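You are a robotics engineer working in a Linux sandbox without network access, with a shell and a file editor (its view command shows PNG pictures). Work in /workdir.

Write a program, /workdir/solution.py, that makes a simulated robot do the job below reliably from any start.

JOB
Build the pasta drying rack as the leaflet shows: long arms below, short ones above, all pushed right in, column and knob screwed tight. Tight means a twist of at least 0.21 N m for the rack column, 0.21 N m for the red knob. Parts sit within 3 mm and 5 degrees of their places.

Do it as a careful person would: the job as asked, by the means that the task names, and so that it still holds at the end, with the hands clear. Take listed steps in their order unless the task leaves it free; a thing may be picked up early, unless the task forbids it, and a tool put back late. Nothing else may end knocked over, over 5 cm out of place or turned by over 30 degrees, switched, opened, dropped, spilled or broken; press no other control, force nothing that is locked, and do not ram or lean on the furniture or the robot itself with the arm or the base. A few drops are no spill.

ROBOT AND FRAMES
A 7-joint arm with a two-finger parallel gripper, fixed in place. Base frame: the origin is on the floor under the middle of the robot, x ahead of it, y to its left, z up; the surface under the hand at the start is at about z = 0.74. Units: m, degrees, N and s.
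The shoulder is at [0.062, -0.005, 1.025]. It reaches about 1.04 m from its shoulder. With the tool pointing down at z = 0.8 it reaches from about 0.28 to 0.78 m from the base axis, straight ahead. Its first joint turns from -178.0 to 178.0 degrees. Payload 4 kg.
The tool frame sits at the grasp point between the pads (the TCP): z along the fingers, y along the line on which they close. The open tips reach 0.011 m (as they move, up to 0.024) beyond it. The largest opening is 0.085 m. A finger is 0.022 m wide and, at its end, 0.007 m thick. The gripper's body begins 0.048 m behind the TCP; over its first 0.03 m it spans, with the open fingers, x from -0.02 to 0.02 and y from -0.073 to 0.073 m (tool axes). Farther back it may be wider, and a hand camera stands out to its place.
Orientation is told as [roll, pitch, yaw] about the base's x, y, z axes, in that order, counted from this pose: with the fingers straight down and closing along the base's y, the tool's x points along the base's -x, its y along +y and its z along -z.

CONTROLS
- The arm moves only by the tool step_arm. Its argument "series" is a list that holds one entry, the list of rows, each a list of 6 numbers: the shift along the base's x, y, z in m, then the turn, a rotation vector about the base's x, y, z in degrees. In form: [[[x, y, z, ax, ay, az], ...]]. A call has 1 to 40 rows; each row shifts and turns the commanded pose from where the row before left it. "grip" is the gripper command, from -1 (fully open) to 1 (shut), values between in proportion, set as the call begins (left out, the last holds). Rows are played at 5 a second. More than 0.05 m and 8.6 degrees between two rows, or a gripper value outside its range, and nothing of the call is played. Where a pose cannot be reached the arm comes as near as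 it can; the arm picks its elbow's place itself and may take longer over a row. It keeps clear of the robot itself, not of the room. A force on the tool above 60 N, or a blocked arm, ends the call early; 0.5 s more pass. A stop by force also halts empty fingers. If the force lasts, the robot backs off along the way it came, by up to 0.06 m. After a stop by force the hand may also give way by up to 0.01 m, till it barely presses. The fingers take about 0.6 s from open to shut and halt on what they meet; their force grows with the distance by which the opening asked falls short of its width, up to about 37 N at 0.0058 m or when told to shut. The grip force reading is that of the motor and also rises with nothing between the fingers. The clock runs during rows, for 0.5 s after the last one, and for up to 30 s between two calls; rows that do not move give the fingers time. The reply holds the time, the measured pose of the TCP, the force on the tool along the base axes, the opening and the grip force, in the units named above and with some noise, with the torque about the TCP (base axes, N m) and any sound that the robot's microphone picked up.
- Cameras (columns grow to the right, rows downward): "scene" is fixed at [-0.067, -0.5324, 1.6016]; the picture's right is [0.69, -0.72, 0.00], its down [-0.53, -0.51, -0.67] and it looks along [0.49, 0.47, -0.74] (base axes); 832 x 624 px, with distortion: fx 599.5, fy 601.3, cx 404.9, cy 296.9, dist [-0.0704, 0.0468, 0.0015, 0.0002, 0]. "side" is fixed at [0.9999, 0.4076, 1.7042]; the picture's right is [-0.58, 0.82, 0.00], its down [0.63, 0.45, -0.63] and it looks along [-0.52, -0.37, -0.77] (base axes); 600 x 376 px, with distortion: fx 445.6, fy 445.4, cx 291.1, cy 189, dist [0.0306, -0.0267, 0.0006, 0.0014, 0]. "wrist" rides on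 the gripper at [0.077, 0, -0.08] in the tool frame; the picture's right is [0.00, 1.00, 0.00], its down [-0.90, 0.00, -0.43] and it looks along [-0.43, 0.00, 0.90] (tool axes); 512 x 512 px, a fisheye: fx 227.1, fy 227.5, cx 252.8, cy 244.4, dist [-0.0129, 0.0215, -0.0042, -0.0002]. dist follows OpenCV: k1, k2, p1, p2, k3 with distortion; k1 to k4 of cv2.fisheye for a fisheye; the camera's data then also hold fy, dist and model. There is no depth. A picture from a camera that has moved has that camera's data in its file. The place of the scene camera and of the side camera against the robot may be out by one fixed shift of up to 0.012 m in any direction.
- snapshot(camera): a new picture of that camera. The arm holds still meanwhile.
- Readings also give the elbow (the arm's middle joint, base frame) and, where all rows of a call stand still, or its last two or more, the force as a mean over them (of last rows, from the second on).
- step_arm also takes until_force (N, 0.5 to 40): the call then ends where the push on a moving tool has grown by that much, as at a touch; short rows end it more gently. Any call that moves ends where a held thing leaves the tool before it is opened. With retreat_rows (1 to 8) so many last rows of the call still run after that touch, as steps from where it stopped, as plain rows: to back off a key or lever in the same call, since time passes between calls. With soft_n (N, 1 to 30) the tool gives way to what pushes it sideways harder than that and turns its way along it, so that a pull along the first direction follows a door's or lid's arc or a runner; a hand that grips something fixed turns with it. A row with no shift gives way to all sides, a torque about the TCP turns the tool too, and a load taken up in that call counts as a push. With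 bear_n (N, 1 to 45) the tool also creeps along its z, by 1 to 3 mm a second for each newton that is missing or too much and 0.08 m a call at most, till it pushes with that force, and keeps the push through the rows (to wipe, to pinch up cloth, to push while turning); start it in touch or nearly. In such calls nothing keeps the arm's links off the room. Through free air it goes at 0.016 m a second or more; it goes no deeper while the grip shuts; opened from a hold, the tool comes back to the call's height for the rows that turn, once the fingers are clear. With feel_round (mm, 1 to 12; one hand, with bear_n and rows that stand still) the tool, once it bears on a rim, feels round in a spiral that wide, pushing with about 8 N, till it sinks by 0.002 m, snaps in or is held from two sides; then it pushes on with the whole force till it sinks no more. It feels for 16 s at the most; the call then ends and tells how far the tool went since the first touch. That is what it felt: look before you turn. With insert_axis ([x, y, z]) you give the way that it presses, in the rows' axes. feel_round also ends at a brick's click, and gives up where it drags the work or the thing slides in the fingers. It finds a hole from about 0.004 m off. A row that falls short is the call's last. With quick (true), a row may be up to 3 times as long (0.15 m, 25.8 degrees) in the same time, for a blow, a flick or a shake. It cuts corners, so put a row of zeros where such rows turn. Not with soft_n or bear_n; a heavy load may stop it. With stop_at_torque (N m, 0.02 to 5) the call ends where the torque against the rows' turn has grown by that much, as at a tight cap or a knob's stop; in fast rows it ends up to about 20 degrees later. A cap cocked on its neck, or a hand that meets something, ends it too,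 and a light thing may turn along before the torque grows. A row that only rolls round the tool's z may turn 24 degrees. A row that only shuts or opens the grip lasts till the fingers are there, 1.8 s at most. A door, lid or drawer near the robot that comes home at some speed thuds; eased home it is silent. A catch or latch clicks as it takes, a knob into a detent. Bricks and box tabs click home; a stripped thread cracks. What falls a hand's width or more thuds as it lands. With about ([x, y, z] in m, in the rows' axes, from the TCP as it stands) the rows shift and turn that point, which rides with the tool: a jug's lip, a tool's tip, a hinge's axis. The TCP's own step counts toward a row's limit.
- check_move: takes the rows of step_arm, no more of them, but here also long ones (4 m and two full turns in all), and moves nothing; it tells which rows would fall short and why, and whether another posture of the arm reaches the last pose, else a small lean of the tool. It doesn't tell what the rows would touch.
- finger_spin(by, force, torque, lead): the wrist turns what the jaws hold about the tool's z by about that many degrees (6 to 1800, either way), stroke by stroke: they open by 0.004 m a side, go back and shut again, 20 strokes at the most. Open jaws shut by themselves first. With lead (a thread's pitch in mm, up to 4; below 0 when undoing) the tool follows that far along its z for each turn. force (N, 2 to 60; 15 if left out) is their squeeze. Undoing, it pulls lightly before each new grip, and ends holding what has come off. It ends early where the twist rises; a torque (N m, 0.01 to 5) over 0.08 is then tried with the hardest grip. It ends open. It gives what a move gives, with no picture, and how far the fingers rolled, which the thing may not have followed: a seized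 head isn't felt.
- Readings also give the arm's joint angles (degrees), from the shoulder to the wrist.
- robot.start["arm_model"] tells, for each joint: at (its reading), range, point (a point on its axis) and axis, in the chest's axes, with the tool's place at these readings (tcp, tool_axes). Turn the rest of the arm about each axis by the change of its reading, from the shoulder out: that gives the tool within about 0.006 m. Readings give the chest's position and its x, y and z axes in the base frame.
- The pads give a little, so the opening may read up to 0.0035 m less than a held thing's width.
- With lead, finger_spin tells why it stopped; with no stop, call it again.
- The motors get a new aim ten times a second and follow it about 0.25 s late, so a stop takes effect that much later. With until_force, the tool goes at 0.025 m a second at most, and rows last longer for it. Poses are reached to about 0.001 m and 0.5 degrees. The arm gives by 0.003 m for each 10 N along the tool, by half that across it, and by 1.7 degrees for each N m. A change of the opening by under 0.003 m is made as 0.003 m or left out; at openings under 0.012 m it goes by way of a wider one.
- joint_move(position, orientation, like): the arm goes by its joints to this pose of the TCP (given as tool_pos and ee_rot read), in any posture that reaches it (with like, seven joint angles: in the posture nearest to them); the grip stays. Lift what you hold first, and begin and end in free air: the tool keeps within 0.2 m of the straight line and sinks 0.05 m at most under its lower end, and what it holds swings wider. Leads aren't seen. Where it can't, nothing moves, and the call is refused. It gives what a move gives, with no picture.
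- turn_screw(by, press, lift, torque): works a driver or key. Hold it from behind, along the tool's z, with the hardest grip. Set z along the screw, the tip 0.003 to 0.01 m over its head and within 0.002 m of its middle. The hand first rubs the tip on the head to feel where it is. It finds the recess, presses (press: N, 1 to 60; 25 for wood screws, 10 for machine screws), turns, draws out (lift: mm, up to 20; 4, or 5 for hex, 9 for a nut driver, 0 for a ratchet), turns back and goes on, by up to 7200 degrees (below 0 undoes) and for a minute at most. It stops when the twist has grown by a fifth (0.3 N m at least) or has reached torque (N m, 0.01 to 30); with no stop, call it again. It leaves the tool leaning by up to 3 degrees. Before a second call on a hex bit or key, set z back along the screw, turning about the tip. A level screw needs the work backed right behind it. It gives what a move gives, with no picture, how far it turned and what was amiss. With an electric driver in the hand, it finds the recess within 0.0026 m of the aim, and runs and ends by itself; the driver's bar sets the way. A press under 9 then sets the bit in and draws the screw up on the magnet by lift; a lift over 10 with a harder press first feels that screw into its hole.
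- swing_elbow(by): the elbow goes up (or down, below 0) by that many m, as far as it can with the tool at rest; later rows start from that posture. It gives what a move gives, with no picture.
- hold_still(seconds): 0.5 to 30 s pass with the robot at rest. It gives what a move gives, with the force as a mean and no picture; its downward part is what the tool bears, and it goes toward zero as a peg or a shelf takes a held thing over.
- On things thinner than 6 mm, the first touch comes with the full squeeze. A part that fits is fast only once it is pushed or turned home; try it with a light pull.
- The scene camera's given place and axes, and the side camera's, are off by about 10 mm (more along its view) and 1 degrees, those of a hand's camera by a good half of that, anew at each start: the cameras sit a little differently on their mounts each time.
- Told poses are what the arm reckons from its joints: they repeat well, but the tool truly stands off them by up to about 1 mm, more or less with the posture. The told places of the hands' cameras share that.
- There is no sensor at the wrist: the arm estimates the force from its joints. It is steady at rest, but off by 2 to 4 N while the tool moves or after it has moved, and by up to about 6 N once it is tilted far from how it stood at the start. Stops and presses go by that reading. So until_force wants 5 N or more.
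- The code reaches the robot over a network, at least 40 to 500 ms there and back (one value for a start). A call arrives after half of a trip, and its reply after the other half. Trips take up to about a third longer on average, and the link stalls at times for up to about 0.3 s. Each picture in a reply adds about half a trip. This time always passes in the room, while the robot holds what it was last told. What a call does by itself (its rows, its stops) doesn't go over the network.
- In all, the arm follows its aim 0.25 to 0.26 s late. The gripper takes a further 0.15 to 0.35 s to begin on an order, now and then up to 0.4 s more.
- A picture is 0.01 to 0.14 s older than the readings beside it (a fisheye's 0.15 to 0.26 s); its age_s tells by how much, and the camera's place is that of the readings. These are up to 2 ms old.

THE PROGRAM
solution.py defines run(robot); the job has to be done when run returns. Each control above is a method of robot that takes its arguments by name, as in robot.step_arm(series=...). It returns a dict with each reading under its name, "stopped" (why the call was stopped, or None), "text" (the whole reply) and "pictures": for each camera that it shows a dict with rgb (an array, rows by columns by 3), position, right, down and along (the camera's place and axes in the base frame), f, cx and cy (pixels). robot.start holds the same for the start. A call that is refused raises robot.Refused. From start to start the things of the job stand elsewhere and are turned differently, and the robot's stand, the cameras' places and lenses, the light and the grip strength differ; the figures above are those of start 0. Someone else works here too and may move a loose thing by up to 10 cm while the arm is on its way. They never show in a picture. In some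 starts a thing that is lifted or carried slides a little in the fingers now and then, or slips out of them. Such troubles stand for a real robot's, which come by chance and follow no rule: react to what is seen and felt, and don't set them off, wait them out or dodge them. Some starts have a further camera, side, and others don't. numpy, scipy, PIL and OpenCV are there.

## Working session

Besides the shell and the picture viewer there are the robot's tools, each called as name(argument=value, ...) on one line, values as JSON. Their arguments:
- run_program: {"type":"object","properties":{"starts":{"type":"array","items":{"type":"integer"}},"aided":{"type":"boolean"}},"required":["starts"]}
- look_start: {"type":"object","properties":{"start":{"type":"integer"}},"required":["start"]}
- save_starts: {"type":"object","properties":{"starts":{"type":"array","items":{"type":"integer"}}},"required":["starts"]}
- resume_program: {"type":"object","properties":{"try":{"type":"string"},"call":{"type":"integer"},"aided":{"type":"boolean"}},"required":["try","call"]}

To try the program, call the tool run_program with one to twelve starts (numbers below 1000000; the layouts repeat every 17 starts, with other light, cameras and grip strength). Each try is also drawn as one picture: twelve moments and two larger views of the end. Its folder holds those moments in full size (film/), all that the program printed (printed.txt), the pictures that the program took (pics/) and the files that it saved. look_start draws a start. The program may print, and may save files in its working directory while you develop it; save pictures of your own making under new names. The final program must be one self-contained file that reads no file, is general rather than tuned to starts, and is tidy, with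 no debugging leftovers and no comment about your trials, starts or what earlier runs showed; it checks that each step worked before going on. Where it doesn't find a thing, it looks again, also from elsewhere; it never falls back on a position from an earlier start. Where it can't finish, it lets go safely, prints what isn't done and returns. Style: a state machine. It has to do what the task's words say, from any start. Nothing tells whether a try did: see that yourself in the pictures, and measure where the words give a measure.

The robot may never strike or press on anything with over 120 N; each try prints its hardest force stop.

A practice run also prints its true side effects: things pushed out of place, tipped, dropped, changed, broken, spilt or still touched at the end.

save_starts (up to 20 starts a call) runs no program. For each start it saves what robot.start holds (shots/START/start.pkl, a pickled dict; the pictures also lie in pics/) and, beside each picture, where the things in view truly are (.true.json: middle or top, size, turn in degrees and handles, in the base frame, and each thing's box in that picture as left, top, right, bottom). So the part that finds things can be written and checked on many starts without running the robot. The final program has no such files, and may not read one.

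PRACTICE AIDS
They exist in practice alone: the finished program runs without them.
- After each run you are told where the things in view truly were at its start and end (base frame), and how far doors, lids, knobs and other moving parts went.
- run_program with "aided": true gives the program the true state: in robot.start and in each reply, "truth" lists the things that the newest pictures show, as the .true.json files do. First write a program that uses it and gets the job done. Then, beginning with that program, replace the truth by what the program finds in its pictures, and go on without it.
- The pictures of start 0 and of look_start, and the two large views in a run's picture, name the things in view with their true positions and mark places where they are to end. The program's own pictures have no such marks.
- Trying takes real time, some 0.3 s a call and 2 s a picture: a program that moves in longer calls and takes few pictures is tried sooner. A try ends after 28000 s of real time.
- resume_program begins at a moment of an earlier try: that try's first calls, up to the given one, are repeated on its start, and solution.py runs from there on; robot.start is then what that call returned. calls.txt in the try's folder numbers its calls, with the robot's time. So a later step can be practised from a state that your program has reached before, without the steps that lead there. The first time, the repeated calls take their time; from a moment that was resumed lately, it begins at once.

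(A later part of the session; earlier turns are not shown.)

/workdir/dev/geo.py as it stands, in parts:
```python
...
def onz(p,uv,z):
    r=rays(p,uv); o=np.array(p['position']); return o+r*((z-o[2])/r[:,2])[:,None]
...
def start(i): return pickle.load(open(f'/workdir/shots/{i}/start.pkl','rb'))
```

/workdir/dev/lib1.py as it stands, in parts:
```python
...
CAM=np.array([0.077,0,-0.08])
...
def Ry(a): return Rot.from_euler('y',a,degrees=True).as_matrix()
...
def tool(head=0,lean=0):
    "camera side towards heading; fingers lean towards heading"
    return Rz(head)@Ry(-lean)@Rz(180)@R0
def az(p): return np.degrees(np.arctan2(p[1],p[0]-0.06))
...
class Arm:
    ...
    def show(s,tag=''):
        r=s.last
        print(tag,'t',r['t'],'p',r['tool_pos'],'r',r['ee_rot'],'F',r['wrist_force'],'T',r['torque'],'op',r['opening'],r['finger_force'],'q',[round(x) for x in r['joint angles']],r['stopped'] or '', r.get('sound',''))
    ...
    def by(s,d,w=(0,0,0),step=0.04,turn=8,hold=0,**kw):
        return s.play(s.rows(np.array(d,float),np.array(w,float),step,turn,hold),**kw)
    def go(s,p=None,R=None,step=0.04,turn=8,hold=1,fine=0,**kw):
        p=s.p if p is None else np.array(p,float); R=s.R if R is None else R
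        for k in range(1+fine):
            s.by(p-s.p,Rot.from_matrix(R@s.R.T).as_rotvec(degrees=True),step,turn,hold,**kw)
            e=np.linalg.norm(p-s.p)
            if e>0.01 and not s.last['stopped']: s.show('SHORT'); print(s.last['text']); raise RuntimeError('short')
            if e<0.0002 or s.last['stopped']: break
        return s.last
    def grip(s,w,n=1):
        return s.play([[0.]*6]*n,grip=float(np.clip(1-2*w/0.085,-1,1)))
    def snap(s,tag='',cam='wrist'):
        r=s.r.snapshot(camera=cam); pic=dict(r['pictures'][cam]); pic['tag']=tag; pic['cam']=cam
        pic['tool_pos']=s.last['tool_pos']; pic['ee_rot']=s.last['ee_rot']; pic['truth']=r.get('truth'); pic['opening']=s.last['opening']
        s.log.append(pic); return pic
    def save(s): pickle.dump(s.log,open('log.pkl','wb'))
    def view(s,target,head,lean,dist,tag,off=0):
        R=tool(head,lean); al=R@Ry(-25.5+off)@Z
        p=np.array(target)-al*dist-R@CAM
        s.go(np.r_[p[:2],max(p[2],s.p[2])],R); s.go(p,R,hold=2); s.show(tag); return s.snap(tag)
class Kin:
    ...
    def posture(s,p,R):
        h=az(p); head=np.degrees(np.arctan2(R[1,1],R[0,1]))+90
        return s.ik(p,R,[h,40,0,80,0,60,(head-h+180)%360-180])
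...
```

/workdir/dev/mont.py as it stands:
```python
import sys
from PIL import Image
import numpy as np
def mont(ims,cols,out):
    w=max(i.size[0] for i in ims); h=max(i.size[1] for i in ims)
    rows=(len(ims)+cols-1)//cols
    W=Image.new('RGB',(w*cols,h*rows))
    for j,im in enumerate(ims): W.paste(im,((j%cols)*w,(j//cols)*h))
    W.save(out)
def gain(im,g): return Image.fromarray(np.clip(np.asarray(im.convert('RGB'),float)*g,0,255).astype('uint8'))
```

run_program(starts=[5], aided=true)

```text
start 5: the program crashed; ended at 92 s after 60 calls; force stops 0; side effects: none; picture: runs/005_start5/film.png
truly, at the start (base frame, m): marble foot middle [0.512, 0.169, 0.768], turned -3.0 degrees; dark foot collar middle [0.376, 0.023, 0.749], turned 116.0 degrees; large hub middle [0.337, -0.378, 0.752], turned 115.0 degrees; long rack arm middle [0.466, 0.545, 0.758], turned -93.0 degrees; long rack arm middle [0.465, 0.507, 0.758], turned -93.0 degrees; long rack arm middle [0.463, 0.469, 0.758], turned -93.0 degrees; long rack arm middle [0.461, 0.431, 0.758], turned -93.0 degrees; long rack arm middle [0.459, 0.393, 0.758], turned -93.0 degrees; long rack arm middle [0.458, 0.355, 0.758], turned -93.0 degrees; spacer sleeve middle [0.625, -0.209, 0.758], turned -63.0 degrees; small hub middle [0.426, -0.306, 0.752], turned -72.0 degrees; short rack arm middle [0.528, -0.117, 0.758], turned -90.0 degrees; short rack arm middle [0.528, -0.155, 0.758], turned -90.0 degrees; short rack arm middle [0.528, -0.193, 0.758], turned -90.0 degrees; short rack arm middle [0.528, -0.231, 0.758], turned -90.0 degrees; rack column middle [0.578, -0.378, 0.754], turned 12.0 degrees
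truly, at the end (base frame, m): marble foot middle [0.512, 0.169, 0.768], turned -3.0 degrees; dark foot collar middle [0.376, 0.023, 0.749], turned 116.0 degrees; large hub middle [0.337, -0.378, 0.752], turned 115.0 degrees; long rack arm middle [0.466, 0.545, 0.758], turned -93.0 degrees; long rack arm middle [0.465, 0.507, 0.758], turned -93.0 degrees; long rack arm middle [0.463, 0.469, 0.758], turned -93.0 degrees; long rack arm middle [0.461, 0.431, 0.758], turned -93.0 degrees; long rack arm middle [0.459, 0.393, 0.758], turned -93.0 degrees; long rack arm middle [0.458, 0.355, 0.758], turned -93.0 degrees; spacer sleeve middle [0.625, -0.209, 0.758], turned -63.0 degrees; small hub middle [0.426, -0.306, 0.752], turned -72.0 degrees; short rack arm middle [0.528, -0.117, 0.758], turned -90.0 degrees; short rack arm middle [0.528, -0.155, 0.758], turned -90.0 degrees; short rack arm middle [0.528, -0.193, 0.758], turned -90.0 degrees; short rack arm middle [0.528, -0.231, 0.758], turned -90.0 degrees; rack column middle [0.578, -0.378, 0.754], turned 12.0 degrees
.5] [ 0.07 -0.19  0.3 ] [1.0, -2.0, -2.5]
 [ 0.  0. -1.] 1 0 err [-0.1  0.2 -0.5] [ 0.07 -0.19  0.3 ] [0.9, -1.9, -2.0]
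 [0.3 0.  0. ] 1 0 err [-0.4  0.2 -0.4] [ 0.11 -0.28  0.3 ] [0.8, -1.9, -2.1]
 [0.3 0.  0. ] 1 0 err [ 0.2 -0.4 -0.5] [ 0.11 -0.28  0.3 ] [1.0, -1.9, -2.2]
 [0.3 0.  0. ] 1 0 err [-0.4 -0.2 -0.3] [ 0.11 -0.28  0.3 ] [0.7, -1.7, -2.3]
 [0.3 0.  0. ] 1 0 err [ 0.1 -0.7  0.2] [ 0.11 -0.28  0.3 ] [1.0, -1.8, -2.7]
 [0.3 0.  0. ] 1 0 err [-0.2 -0.7  0.1] [ 0.11 -0.28  0.3 ] [1.0, -1.8, -2.5]
 [0.3 0.  0. ] 1 0 err [-0.2 -0.2  0.1] [-0.   -0.21  0.24] [1.0, -1.7, -2.6]
foot t 54.4 p [0.4796, 0.1565, 0.8726] r [0.2, 24.9, -159.7] F [1.1, -1.7, -1.1] T [0.17, 0.12, 0.03] op 0.0851 0.1 q [22, 21, 1, 127, -2, 8, 2]  
foot t 63.6 p [0.506, 0.1353, 0.873] r [0.3, 24.8, -99.4] F [0.5, -0.5, -0.3] T [0.04, 0.06, -0.1] op 0.0851 0.0 q [1, 30, 0, 108, -37, 43, 107]  
foot t 68.8 p [0.5183, 0.1634, 0.8779] r [0.1, 10.0, -39.7] F [0.1, -0.3, 0.7] T [-0.02, -0.08, 0.05] op 0.0851 0.1 q [14, 37, -1, 87, -9, 62, 130]  
foot t 84.4 p [0.4858, 0.1908, 0.8732] r [-0.4, 25.0, 140.1] F [0.0, 0.5, -0.7] T [0.06, -0.06, -0.06] op 0.0851 0.0 q [42, 30, 3, 108, 36, 43, -106]  
foot t 89.7 p [0.5131, 0.1768, 0.8788] r [0.0, 10.1, 80.5] F [-0.4, 0.2, 0.9] T [0.08, -0.03, -0.11] op 0.0851 0.1 q [28, 37, 2, 87, 8, 62, -129]  
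IK? True -17.030958095993128 [ 20.  39.   0. 162.   0. -76.   0.]
Traceback (most recent call last):
  File "solution.py", line 99, in run
    try: body(a,robot)
         ~~~~^^^^^^^^^
  File "solution.py", line 124, in body
    a.view(f+[0,0,0.01],h+hd,ln,0.2,'foot')
    ~~~~~~^^^^^^^^^^^^^^^^^^^^^^^^^^^^^^^^^
  File "solution.py", line 95, in _view
    s.jm(np.r_[p[:2],max(p[2],0.88)],R); s.go(p,R,hold=2); s.show(tag); return s.snap(tag)
    ~~~~^^^^^^^^^^^^^^^^^^^^^^^^^^^^^^^
  File "solution.py", line 88, in _jm
    s.last=s.r.joint_move(position=p.tolist(),orientation=euler(R),like=list(map(float,like)))
           ~~~~~~~~~~~~~~^^^^^^^^^^^^^^^^^^^^^^^^^^^^^^^^^^^^^^^^^^^^^^^^^^^^^^^^^^^^^^^^^^^^^
Refused: it found no way there; nothing moved
```

```bash
cd /workdir; head -50 runs/005_start5/printed.txt | cut -c1-200
```

```text
jm t 7.7 p [0.5119, 0.1687, 0.9181] r [0.1, 40.3, -159.2] F [0.3, -2.1, -2.1] T [0.3, -0.01, 0.17] op 0.0851 0.0 q [18, 17, -2, 133, -1, -10, 2]  
t: 7.7
tool_pos: [0.5119, 0.1687, 0.9181]
ee_rot: [0.1, 40.3, -159.2]
wrist_force: [0.3, -2.1, -2.1]
torque: [0.3, -0.01, 0.17]
opening: 0.0851
finger_force: 0.0
joint angles: [18.3, 17.4, -2.1, 132.6, -1.2, -10.3, 2.0]
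elbow: [0.1808, 0.034, 1.4259]
chest position: [-0.0002, 0.0, 1.0248]
chest axes: [[1.0, 0.0, 0.0], [0.0, 1.0, 0.0], [0.0, 0.0, 1.0]]
 [0. 0. 0.] 1 3 err [-0.1 -0.1 -0.1] [ 0.11 -0.28  0.3 ] [0.3, -1.8, -1.9]
 [0. 0. 0.] 1 3 err [-0.1 -0.1 -0.1] [ 0.11 -0.28  0.3 ] [0.1, -1.8, -1.8]
 [ 0.  0. 10.] 1 0 err [-0.2 -0.3  0. ] [ 0.11 -0.28  0.3 ] [-0.5, -2.4, -1.6]
 [  0.   0. -10.] 1 0 err [-0.3 -0.4  0.3] [ 0.11 -0.28  0.3 ] [0.1, -1.9, -1.4]
 [ 0.  0. 10.] 1 0 err [ 0.2 -0.6  0.4] [ 0.11 -0.28  0.3 ] [0.1, -2.1, -2.4]
 [  0.   0. -10.] 1 0 err [-0.1 -0.4  0.2] [ 0.07 -0.19  0.3 ] [0.0, -1.5, -1.8]
 [ 0.  0. 10.] 1 0 err [ 0.2 -0.1  0.2] [ 0.11 -0.28  0.3 ] [0.6, -1.4, -2.0]
 [  0.   0. -10.] 1 0 err [ 0.  -0.2  0.3] [ 0.11 -0.28  0.3 ] [0.6, -2.3, -1.9]
 [ 0.  0. 10.] 1 3 err [ 0.  -0.1  0. ] [ 0.11 -0.28  0.3 ] [0.6, -1.9, -2.3]
 [  0.   0. -10.] 5 3 err [-0.3 -0.1  0.2] [ 0.07 -0.19  0.3 ] [0.3, -2.4, -2.0]
 [ 0.  0. 10.] 1 3 err [-0.1 -0.1  0.3] [ 0.11 -0.28  0.3 ] [-0.3, -2.4, -2.2]
 [  0.   0. -10.] 5 3 err [-0.2 -0.1 -0.1] [ 0.07 -0.19  0.3 ] [-0.1, -2.3, -1.3]
 [10.  0.  0.] 1 0 err [-0.2 -0.3  0.3] [ 0.07 -0.19  0.3 ] [0.6, -2.0, -1.6]
 [-10.   0.   0.] 1 0 err [-0.1 -0.2 -0.1] [ 0.03 -0.31  0.24] [0.9, -2.5, -1.2]
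 [10.  0.  0.] 1 0 err [ 0.3 -0.2 -0.2] [ 0.07 -0.19  0.3 ] [0.4, -2.2, -2.4]
 [-10.   0.   0.] 1 0 err [-0.1 -0.3 -0.3] [ 0.03 -0.31  0.24] [0.9, -1.9, -2.2]
 [ 0. 10.  0.] 1 0 err [-0.4  0.1 -0.4] [ 0.07 -0.19  0.2 ] [0.0, -2.6, -2.0]
 [  0. -10.   0.] 1 0 err [-0.4  0.3  0.1] [ 0.03 -0.31  0.24] [0.0, -1.9, -1.8]
 [ 0. 10.  0.] 1 0 err [-0.5 -0.2 -0.2] [ 0.07 -0.19  0.2 ] [0.2, -1.9, -1.6]
 [  0. -10.   0.] 1 0 err [-0.4  0.2  0.3] [ 0.03 -0.31  0.24] [0.8, -2.3, -2.1]
 [ 0.  0. -1.] 1 0 err [-0.4  0.4  0.1] [ 0.07 -0.19  0.3 ] [0.8, -1.9, -1.9]
 [ 0.  0. -1.] 1 0 err [0.3 0.5 0.1] [ 0.11 -0.28  0.3 ] [0.6, -1.9, -1.9]
 [ 0.  0. -1.] 1 0 err [ 0.1  0.3 -0.1] [ 0.11 -0.28  0.3 ] [0.6, -2.1, -1.6]
 [ 0.  0. -1.] 1 0 err [-0.1  0.4 -0.2] [ 0.11 -0.28  0.3 ] [0.4, -1.9, -1.5]
 [ 0.  0. -1.] 1 0 err [ 0.1  0.2 -0.2] [ 0.11 -0.28  0.3 ] [0.3, -1.7, -2.0]
 [ 0.  0. -1.] 1 0 err [ 0.   0.2 -0.3] [ 0.11 -0.28  0.3 ] [0.4, -2.0, -1.8]
 [ 0.  0. -1.] 1 0 err [ 0.   0.2 -0.4] [ 0.11 -0.28  0.3 ] [0.5, -2.0, -1.7]
 [ 0.  0. -1.] 1 0 err [ 0.2  0.3 -0.3] [ 0.11 -0.28  0.3 ] [0.6, -2.1, -1.8]
 [ 0.  0. -1.] 1 0 err [ 0.   0.3 -0.3] [ 0.11 -0.28  0.3 ] [0.8, -2.1, -1.8]
 [ 0.  0. -1.] 1 0 err [ 0.2  0.1 -0.2] [ 0.11 -0.28  0.3 ] [0.9, -1.9, -2.2]
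 [ 0.  0. -1.] 1 0 err [ 0.   0.  -0.5] [ 0.07 -0.19  0.3 ] [1.0, -2.0, -2.5]
 [ 0.  0. -1.] 1 0 err [-0.1  0.2 -0.5] [ 0.07 -0.19  0.3 ] [0.9, -1.9, -2.0]
 [0.3 0.  0. ] 1 0 err [-0.4  0.2 -0.4] [ 0.11 -0.28  0.3 ] [0.8, -1.9, -2.1]
 [0.3 0.  0. ] 1 0 err [ 0.2 -0.4 -0.5] [ 0.11 -0.28  0.3 ] [1.0, -1.9, -2.2]
 [0.3 0.  0. ] 1 0 err [-0.4 -0.2 -0.3] [ 0.11 -0.28  0.3 ] [0.7, -1.7, -2.3]
 [0.3 0.  0. ] 1 0 err [ 0.1 -0.7  0.2] [ 0.11 -0.28  0.3 ] [1.0, -1.8, -2.7]
 [0.3 0.  0. ] 1 0 err [-0.2 -0.7  0.1] [ 0.11 -0.28  0.3 ] [1.0, -1.8, -2.5]
 [0.3 0.  0. ] 1 0 err [-0.2 -0.2  0.1] [-0.   -0.21  0.24] [1.0, -1.7, -2.6]
```

```bash
cd /workdir; python3 - <<'EOF'
import re
s=open('dev/lib1.py').read()
s+='''
def _view(s,target,heads,lean,dist,tag,off=0):
    if not hasattr(s,'kin'): s.kin=Kin(s.r.start)
    best=None
    for head in np.atleast_1d(heads):
        R=tool(head,lean); al=R@Ry(-25.5+off)@Z
        p=np.array(target)-al*dist-R@CAM
        q,ok,m=s.kin.posture(p,R); q2,ok2,m2=s.kin.posture(np.r_[p[:2],max(p[2],0.86)],R)
        m=min(m,m2) if ok and ok2 else -99
        if best is None or m>best[0]: best=(m,p,R)
    m,p,R=best
    if m<3: print('skip',tag,m); return
    if s.p[2]<0.86: s.go(np.r_[s.p[:2],0.86],hold=0)
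    s.jm(np.r_[p[:2],max(p[2],0.86)],R); s.go(p,R,hold=1); s.show(tag); return s.snap(tag)
Arm.view=_view
'''
open('dev/lib1.py','w').write(s)
EOF
cat > /tmp/body.py <<'EOF'
def run(robot):
    a=Arm(robot)
    try: body(a,robot)
    finally: a.save()
def body(a,robot):
    np.set_printoptions(precision=2,suppress=True)
    T={}
    for t in robot.start['truth']: T.setdefault(t['name'],[]).append(t)
    C=lambda n:np.array(T[n][0]['centre'])
    f=C('marble foot'); h=az(f)
    H=np.arange(-150,151,30)
    a.view(f+[0,0,0.015],h+np.array([130,140,150]),-35,0.15,'stud',off=-10)
    for n in ['dark foot collar','large hub','small hub','spacer sleeve','knob']:
        c=C(n) if n!='knob' else np.array([0.61,0.025,0.755]); h=az(c)
        a.view(c,h+np.array([-20,0,20,40,-40]),25,0.14,n+' top')
        a.view(c,h+np.array([60,90,120]),10,0.14,n+' top2')
        a.view(c,h+np.array([-60,-90,-120]),0,0.14,n+' top3')
        a.view(c,h+np.array([-110,-130,-150]),-35,0.125,n+' side',off=-8)
    c=C('rack column'); h=az(c)
    a.view(c,h,30,0.15,'col'); a.view(c,h+90,10,0.15,'col');  a.view(c,h-90,10,0.15,'col')
    c=np.array([0.528,-0.174,0.758]); h=az(c)
    a.view(c,h,25,0.14,'short');a.view(c,h+90,10,0.14,'short');a.view(c,h-130,-30,0.16,'short')
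    for w in [0.058,0.03,0.012,0.0]:
        a.by([0,0,0.02]); a.grip(w,3); a.show('grip %g'%w); a.snap('grip')
    a.snap('scene','scene')
EOF
cat dev/lib1.py /tmp/body.py > solution.py;  python3 -c "
import sys; sys.path.insert(0,'dev')
from geo import *
s=start(5); p=s['pictures']['scene']
print(onz(p,[[1250-832,1518-1248]],0.755))"
```

```text
[[0.5703082  0.01331925 0.755     ]]
```

```bash
cd /workdir; sed -i 's/\[0.61,0.025,0.755\]/[0.575,0.013,0.755]/' solution.py
```

```text
(no output)
```

run_program(starts=[5], aided=true)

```text
start 5: the program ran to its end; ended at 290 s after 116 calls; force stops 0; side effects: none; picture: runs/006_start5/film.png
truly, at the start (base frame, m): marble foot middle [0.512, 0.169, 0.768], turned -3.0 degrees; dark foot collar middle [0.376, 0.023, 0.749], turned 116.0 degrees; large hub middle [0.337, -0.378, 0.752], turned 115.0 degrees; long rack arm middle [0.466, 0.545, 0.758], turned -93.0 degrees; long rack arm middle [0.465, 0.507, 0.758], turned -93.0 degrees; long rack arm middle [0.463, 0.469, 0.758], turned -93.0 degrees; long rack arm middle [0.461, 0.431, 0.758], turned -93.0 degrees; long rack arm middle [0.459, 0.393, 0.758], turned -93.0 degrees; long rack arm middle [0.458, 0.355, 0.758], turned -93.0 degrees; spacer sleeve middle [0.625, -0.209, 0.758], turned -63.0 degrees; small hub middle [0.426, -0.306, 0.752], turned -72.0 degrees; short rack arm middle [0.528, -0.117, 0.758], turned -90.0 degrees; short rack arm middle [0.528, -0.155, 0.758], turned -90.0 degrees; short rack arm middle [0.528, -0.193, 0.758], turned -90.0 degrees; short rack arm middle [0.528, -0.231, 0.758], turned -90.0 degrees; rack column middle [0.578, -0.378, 0.754], turned 12.0 degrees
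truly, at the end (base frame, m): marble foot middle [0.496, 0.219, 0.768], turned -2.0 degrees; dark foot collar middle [0.376, 0.023, 0.749], turned 116.0 degrees; large hub middle [0.337, -0.378, 0.752], turned 115.0 degrees; long rack arm middle [0.466, 0.545, 0.758], turned -93.0 degrees; long rack arm middle [0.465, 0.507, 0.758], turned -93.0 degrees; long rack arm middle [0.463, 0.469, 0.758], turned -93.0 degrees; long rack arm middle [0.461, 0.431, 0.758], turned -93.0 degrees; long rack arm middle [0.459, 0.393, 0.758], turned -93.0 degrees; long rack arm middle [0.458, 0.355, 0.758], turned -93.0 degrees; spacer sleeve middle [0.625, -0.209, 0.758], turned -63.0 degrees; small hub middle [0.426, -0.306, 0.752], turned -72.0 degrees; short rack arm middle [0.528, -0.117, 0.758], turned -90.0 degrees; short rack arm middle [0.528, -0.155, 0.758], turned -90.0 degrees; short rack arm middle [0.528, -0.193, 0.758], turned -90.0 degrees; short rack arm middle [0.528, -0.231, 0.758], turned -90.0 degrees; rack column middle [0.578, -0.378, 0.754], turned 12.0 degrees
 165.2 p [0.6224, -0.1924, 0.804] r [-0.1, 0.2, 100.0] F [0.2, 0.4, -0.4] T [0.01, 0.11, -0.02] op 0.0851 0.1 q [-18, 52, 2, 72, -2, 57, -60]  
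spacer sleeve side t 171.3 p [0.6205, -0.2148, 0.7824] r [-0.1, -35.4, 49.9] F [-0.8, -1.0, -1.1] T [0.15, 0.08, -0.01] op 0.0851 0.1 q [-40, 56, -2, 80, -44, 52, -61]  
knob top t 179.6 p [0.5472, 0.0334, 0.7899] r [0.1, 25.1, 141.3] F [0.2, -1.1, -1.2] T [0.15, -0.12, -0.08] op 0.0851 0.0 q [24, 39, 11, 115, 50, 18, -103]  
knob top2 t 193.8 p [0.5757, -0.0122, 0.7982] r [0.2, 10.3, -88.3] F [0.0, -0.8, 0.8] T [0.09, -0.03, 0.04] op 0.0851 0.1 q [-8, 45, 0, 90, -14, 48, 109]  
knob top3 t 207.7 p [0.5742, 0.0302, 0.8017] r [-0.1, 0.1, 91.4] F [0.0, 0.1, 0.8] T [-0.05, -0.06, 0.09] op 0.0851 0.2 q [4, 43, 1, 91, -1, 46, -91]  
knob side t 214.1 p [0.5722, 0.0065, 0.7791] r [0.4, -35.1, 71.0] F [-0.7, -1.9, -0.5] T [0.34, 0.08, 0.04] op 0.0851 0.1 q [-21, 49, -3, 99, -50, 45, -48]  
col t 221.3 p [0.5469, -0.3556, 0.7946] r [0.0, 30.1, 143.8] F [-0.3, -0.7, -1.0] T [0.15, 0.04, -0.07] op 0.0851 0.1 q [-36, 43, 0, 106, -2, 1, 2]  
col t 230.5 p [0.5655, -0.3956, 0.8058] r [-0.3, 10.0, -126.0] F [-0.1, -0.2, -1.0] T [0.03, -0.05, -0.14] op 0.0851 0.1 q [-44, 59, -2, 55, -9, 67, 100]  
col t 244.4 p [0.5909, -0.36, 0.8068] r [-0.3, 10.2, 53.9] F [-0.8, -0.5, 1.0] T [-0.05, -0.11, -0.07] op 0.0851 0.1 q [-28, 58, 3, 56, 8, 66, -100]  
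short t 253.4 p [0.4958, -0.1617, 0.7929] r [0.3, 25.0, 159.7] F [-0.4, -0.3, -0.3] T [0.06, -0.08, -0.07] op 0.0851 0.0 q [-20, 34, 1, 128, 1, -7, -1]  
short t 262.9 p [0.5193, -0.1968, 0.8006] r [-0.2, 10.3, -110.4] F [-0.9, 1.3, 0.4] T [-0.18, 0.02, 0.03] op 0.0851 0.1 q [-30, 43, 0, 93, -14, 47, 109]  
short t 275.7 p [0.5051, -0.1866, 0.8172] r [0.4, -29.8, 29.1] F [-1.2, -1.9, -0.7] T [0.27, -0.06, -0.06] op 0.0851 0.0 q [-42, 37, -2, 114, -58, 32, -60]  
grip 0.058 t 279.0 p [0.5053, -0.186, 0.8377] r [0.3, -29.8, 29.1] F [-0.7, -1.5, -1.0] T [0.28, -0.02, -0.01] op 0.0581 0.0 q [-41, 35, 0, 113, -55, 34, -64]  
grip 0.03 t 282.2 p [0.5058, -0.1864, 0.8579] r [0.3, -29.8, 29.2] F [-0.6, -1.1, -1.0] T [0.22, -0.01, 0.02] op 0.0304 0.0 q [-39, 32, 1, 112, -52, 37, -67]  
grip 0.012 t 285.4 p [0.5057, -0.1864, 0.8776] r [0.3, -29.8, 29.2] F [-1.1, -0.5, -1.1] T [0.09, -0.19, -0.27] op 0.0125 0.1 q [-38, 30, 3, 111, -50, 40, -70]  
grip 0 t 288.6 p [0.5057, -0.1864, 0.8975] r [0.2, -29.8, 29.2] F [-0.5, -0.5, -0.8] T [0.23, 0.11, -0.01] op 0.0 27.7 q [-37, 28, 4, 110, -48, 42, -74]
```

```bash
cd /workdir; cut -c1-170 runs/006_start5/printed.txt | head -24
```

```text
stud t 6.4 p [0.4831, 0.1841, 0.8115] r [-0.2, -34.9, -29.3] F [2.0, -0.1, -1.4] T [-0.06, 0.14, -0.28] op 0.0851 0.0 q [48, 38, 4, 119, 70, 33, 42]  
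skip dark foot collar top -3.9452464441729944
dark foot collar top2 t 15.1 p [0.3887, 0.0031, 0.7912] r [0.2, 10.1, -56.0] F [-0.6, -0.3, 0.8] T [-0.21, -0.09, 0.08] op 0.0851 0.0 q [-10, 33, -4, 122, -11, 32, 140]  
dark foot collar top3 t 32.1 p [0.3831, 0.0385, 0.7953] r [0.1, -0.3, 63.9] F [0.0, -0.2, 0.3] T [0.03, -0.06, 0.06] op 0.0851 0.1 q [8, 29, 2, 128, -3, 23, -119]  
dark foot collar side t 40.8 p [0.3739, 0.0155, 0.7734] r [0.0, -35.0, 74.1] F [-0.5, -1.9, -0.2] T [0.08, 0.23, 0.15] op 0.0851 0.0 q [-34, 42, -5, 133, -66, 33, -11]  
large hub top t 49.9 p [0.3399, -0.3431, 0.7874] r [-0.3, 25.1, 86.1] F [-0.5, 0.0, 0.4] T [-0.05, -0.16, -0.15] op 0.0851 0.0 q [-23, 37, 18, 124, 59, 11, -115]  
large hub top2 t 64.3 p [0.3173, -0.3922, 0.7946] r [0.0, 10.3, -143.5] F [-0.1, -1.1, -0.4] T [0.14, -0.12, 0.1] op 0.0851 0.0 q [-65, 41, -2, 100, -13, 42, 110]  
large hub top3 t 79.9 p [0.3536, -0.3758, 0.7976] r [-0.3, -0.2, 6.1] F [0.0, 0.3, 0.8] T [-0.04, 0.03, 0.17] op 0.0851 0.1 q [-53, 40, -2, 99, 2, 40, -123]  
large hub side t 87.7 p [0.33, -0.3801, 0.7765] r [-0.2, -35.2, 16.4] F [1.0, -1.9, -1.1] T [0.29, 0.21, 0.13] op 0.0851 0.0 q [-79, 47, -3, 108, -55, 42, -39]  
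small hub top t 96.8 p [0.4197, -0.2717, 0.7868] r [0.2, 25.3, 100.5] F [1.5, 0.6, -0.5] T [-0.13, 0.23, -0.15] op 0.0851 0.1 q [-13, 37, 14, 122, 63, 14, -117]  
small hub top2 t 111.1 p [0.4107, -0.3251, 0.7952] r [-0.3, 10.1, -129.6] F [-0.1, -0.3, 0.7] T [0.05, -0.02, 0.06] op 0.0851 0.1 q [-51, 42, -3, 97, -12, 43, 108]  
small hub top3 t 126.8 p [0.4422, -0.3, 0.7982] r [0.1, 0.1, 19.8] F [-0.1, 0.2, 0.5] T [-0.05, 0.12, 0.07] op 0.0851 0.2 q [-36, 41, 3, 97, -3, 42, -119]  
small hub side t 134.6 p [0.4192, -0.3098, 0.7754] r [0.0, -35.1, 30.1] F [-0.6, -0.9, -1.2] T [0.18, 0.01, 0.09] op 0.0851 0.0 q [-64, 47, -2, 106, -54, 43, -41]  
spacer sleeve top t 142.9 p [0.6068, -0.1791, 0.7932] r [0.0, 25.0, 119.6] F [0.4, -0.2, -0.5] T [0.11, 0.16, 0.04] op 0.0851 0.0 q [-3, 45, 7, 98, 35, 26, -83]  
spacer sleeve top2 t 154.6 p [0.6066, -0.2245, 0.8006] r [0.2, 9.9, -140.3] F [-0.3, -0.2, 0.2] T [-0.05, 0.12, -0.08] op 0.0851 0.0 q [-28, 50, -2, 78, -10, 48, 73]  
spacer sleeve top3 t 165.2 p [0.6224, -0.1924, 0.804] r [-0.1, 0.2, 100.0] F [0.2, 0.4, -0.4] T [0.01, 0.11, -0.02] op 0.0851 0.1 q [-18, 52, 2, 72, -2, 57, -60]  
spacer sleeve side t 171.3 p [0.6205, -0.2148, 0.7824] r [-0.1, -35.4, 49.9] F [-0.8, -1.0, -1.1] T [0.15, 0.08, -0.01] op 0.0851 0.1 q [-40, 56, -2, 80, -44, 52, -61]  
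knob top t 179.6 p [0.5472, 0.0334, 0.7899] r [0.1, 25.1, 141.3] F [0.2, -1.1, -1.2] T [0.15, -0.12, -0.08] op 0.0851 0.0 q [24, 39, 11, 115, 50, 18, -103]  
knob top2 t 193.8 p [0.5757, -0.0122, 0.7982] r [0.2, 10.3, -88.3] F [0.0, -0.8, 0.8] T [0.09, -0.03, 0.04] op 0.0851 0.1 q [-8, 45, 0, 90, -14, 48, 109]  
knob top3 t 207.7 p [0.5742, 0.0302, 0.8017] r [-0.1, 0.1, 91.4] F [0.0, 0.1, 0.8] T [-0.05, -0.06, 0.09] op 0.0851 0.2 q [4, 43, 1, 91, -1, 46, -91]  
knob side t 214.1 p [0.5722, 0.0065, 0.7791] r [0.4, -35.1, 71.0] F [-0.7, -1.9, -0.5] T [0.34, 0.08, 0.04] op 0.0851 0.1 q [-21, 49, -3, 99, -50, 45, -48]  
col t 221.3 p [0.5469, -0.3556, 0.7946] r [0.0, 30.1, 143.8] F [-0.3, -0.7, -1.0] T [0.15, 0.04, -0.07] op 0.0851 0.1 q [-36, 43, 0, 106, -2, 1, 2]  
col t 230.5 p [0.5655, -0.3956, 0.8058] r [-0.3, 10.0, -126.0] F [-0.1, -0.2, -1.0] T [0.03, -0.05, -0.14] op 0.0851 0.1 q [-44, 59, -2, 55, -9, 67, 100]  
col t 244.4 p [0.5909, -0.36, 0.8068] r [-0.3, 10.2, 53.9] F [-0.8, -0.5, 1.0] T [-0.05, -0.11, -0.07] op 0.0851 0.1 q [-28, 58, 3, 56, 8, 66, -100]  
```

```bash
cd /workdir; python3 -c "
import sys; sys.path.insert(0,'dev')
from mont import *
import pickle
L=pickle.load(open('runs/006_start5/log.pkl','rb'))
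for i,p in enumerate(L[:8]): print(i,p['tag'],[t['centre'] for t in p['truth'] if 'marble' in t['name']])
S=[p for p in L if 'side' in p['tag'] or p['tag']=='stud']
mont([Image.fromarray(p['rgb']).crop((166,195,346,375)).rotate(180).resize((540,540),Image.LANCZOS) for p in S],3,'/tmp/a.png')
S=[p for p in L if p['tag'] in('col','short','grip')]
mont([Image.fromarray(p['rgb']).crop((36,72,476,512)) for p in S],4,'/tmp/b.png')
"
```

```text
0 stud [[0.496, 0.219, 0.768]]
1 dark foot collar top2 [[0.496, 0.219, 0.768]]
2 dark foot collar top3 [[0.496, 0.219, 0.768]]
3 dark foot collar side [[0.496, 0.219, 0.768]]
4 large hub top [[0.496, 0.219, 0.768]]
5 large hub top2 [[0.496, 0.219, 0.768]]
6 large hub top3 [[0.496, 0.219, 0.768]]
7 large hub side [[0.496, 0.219, 0.768]]
```

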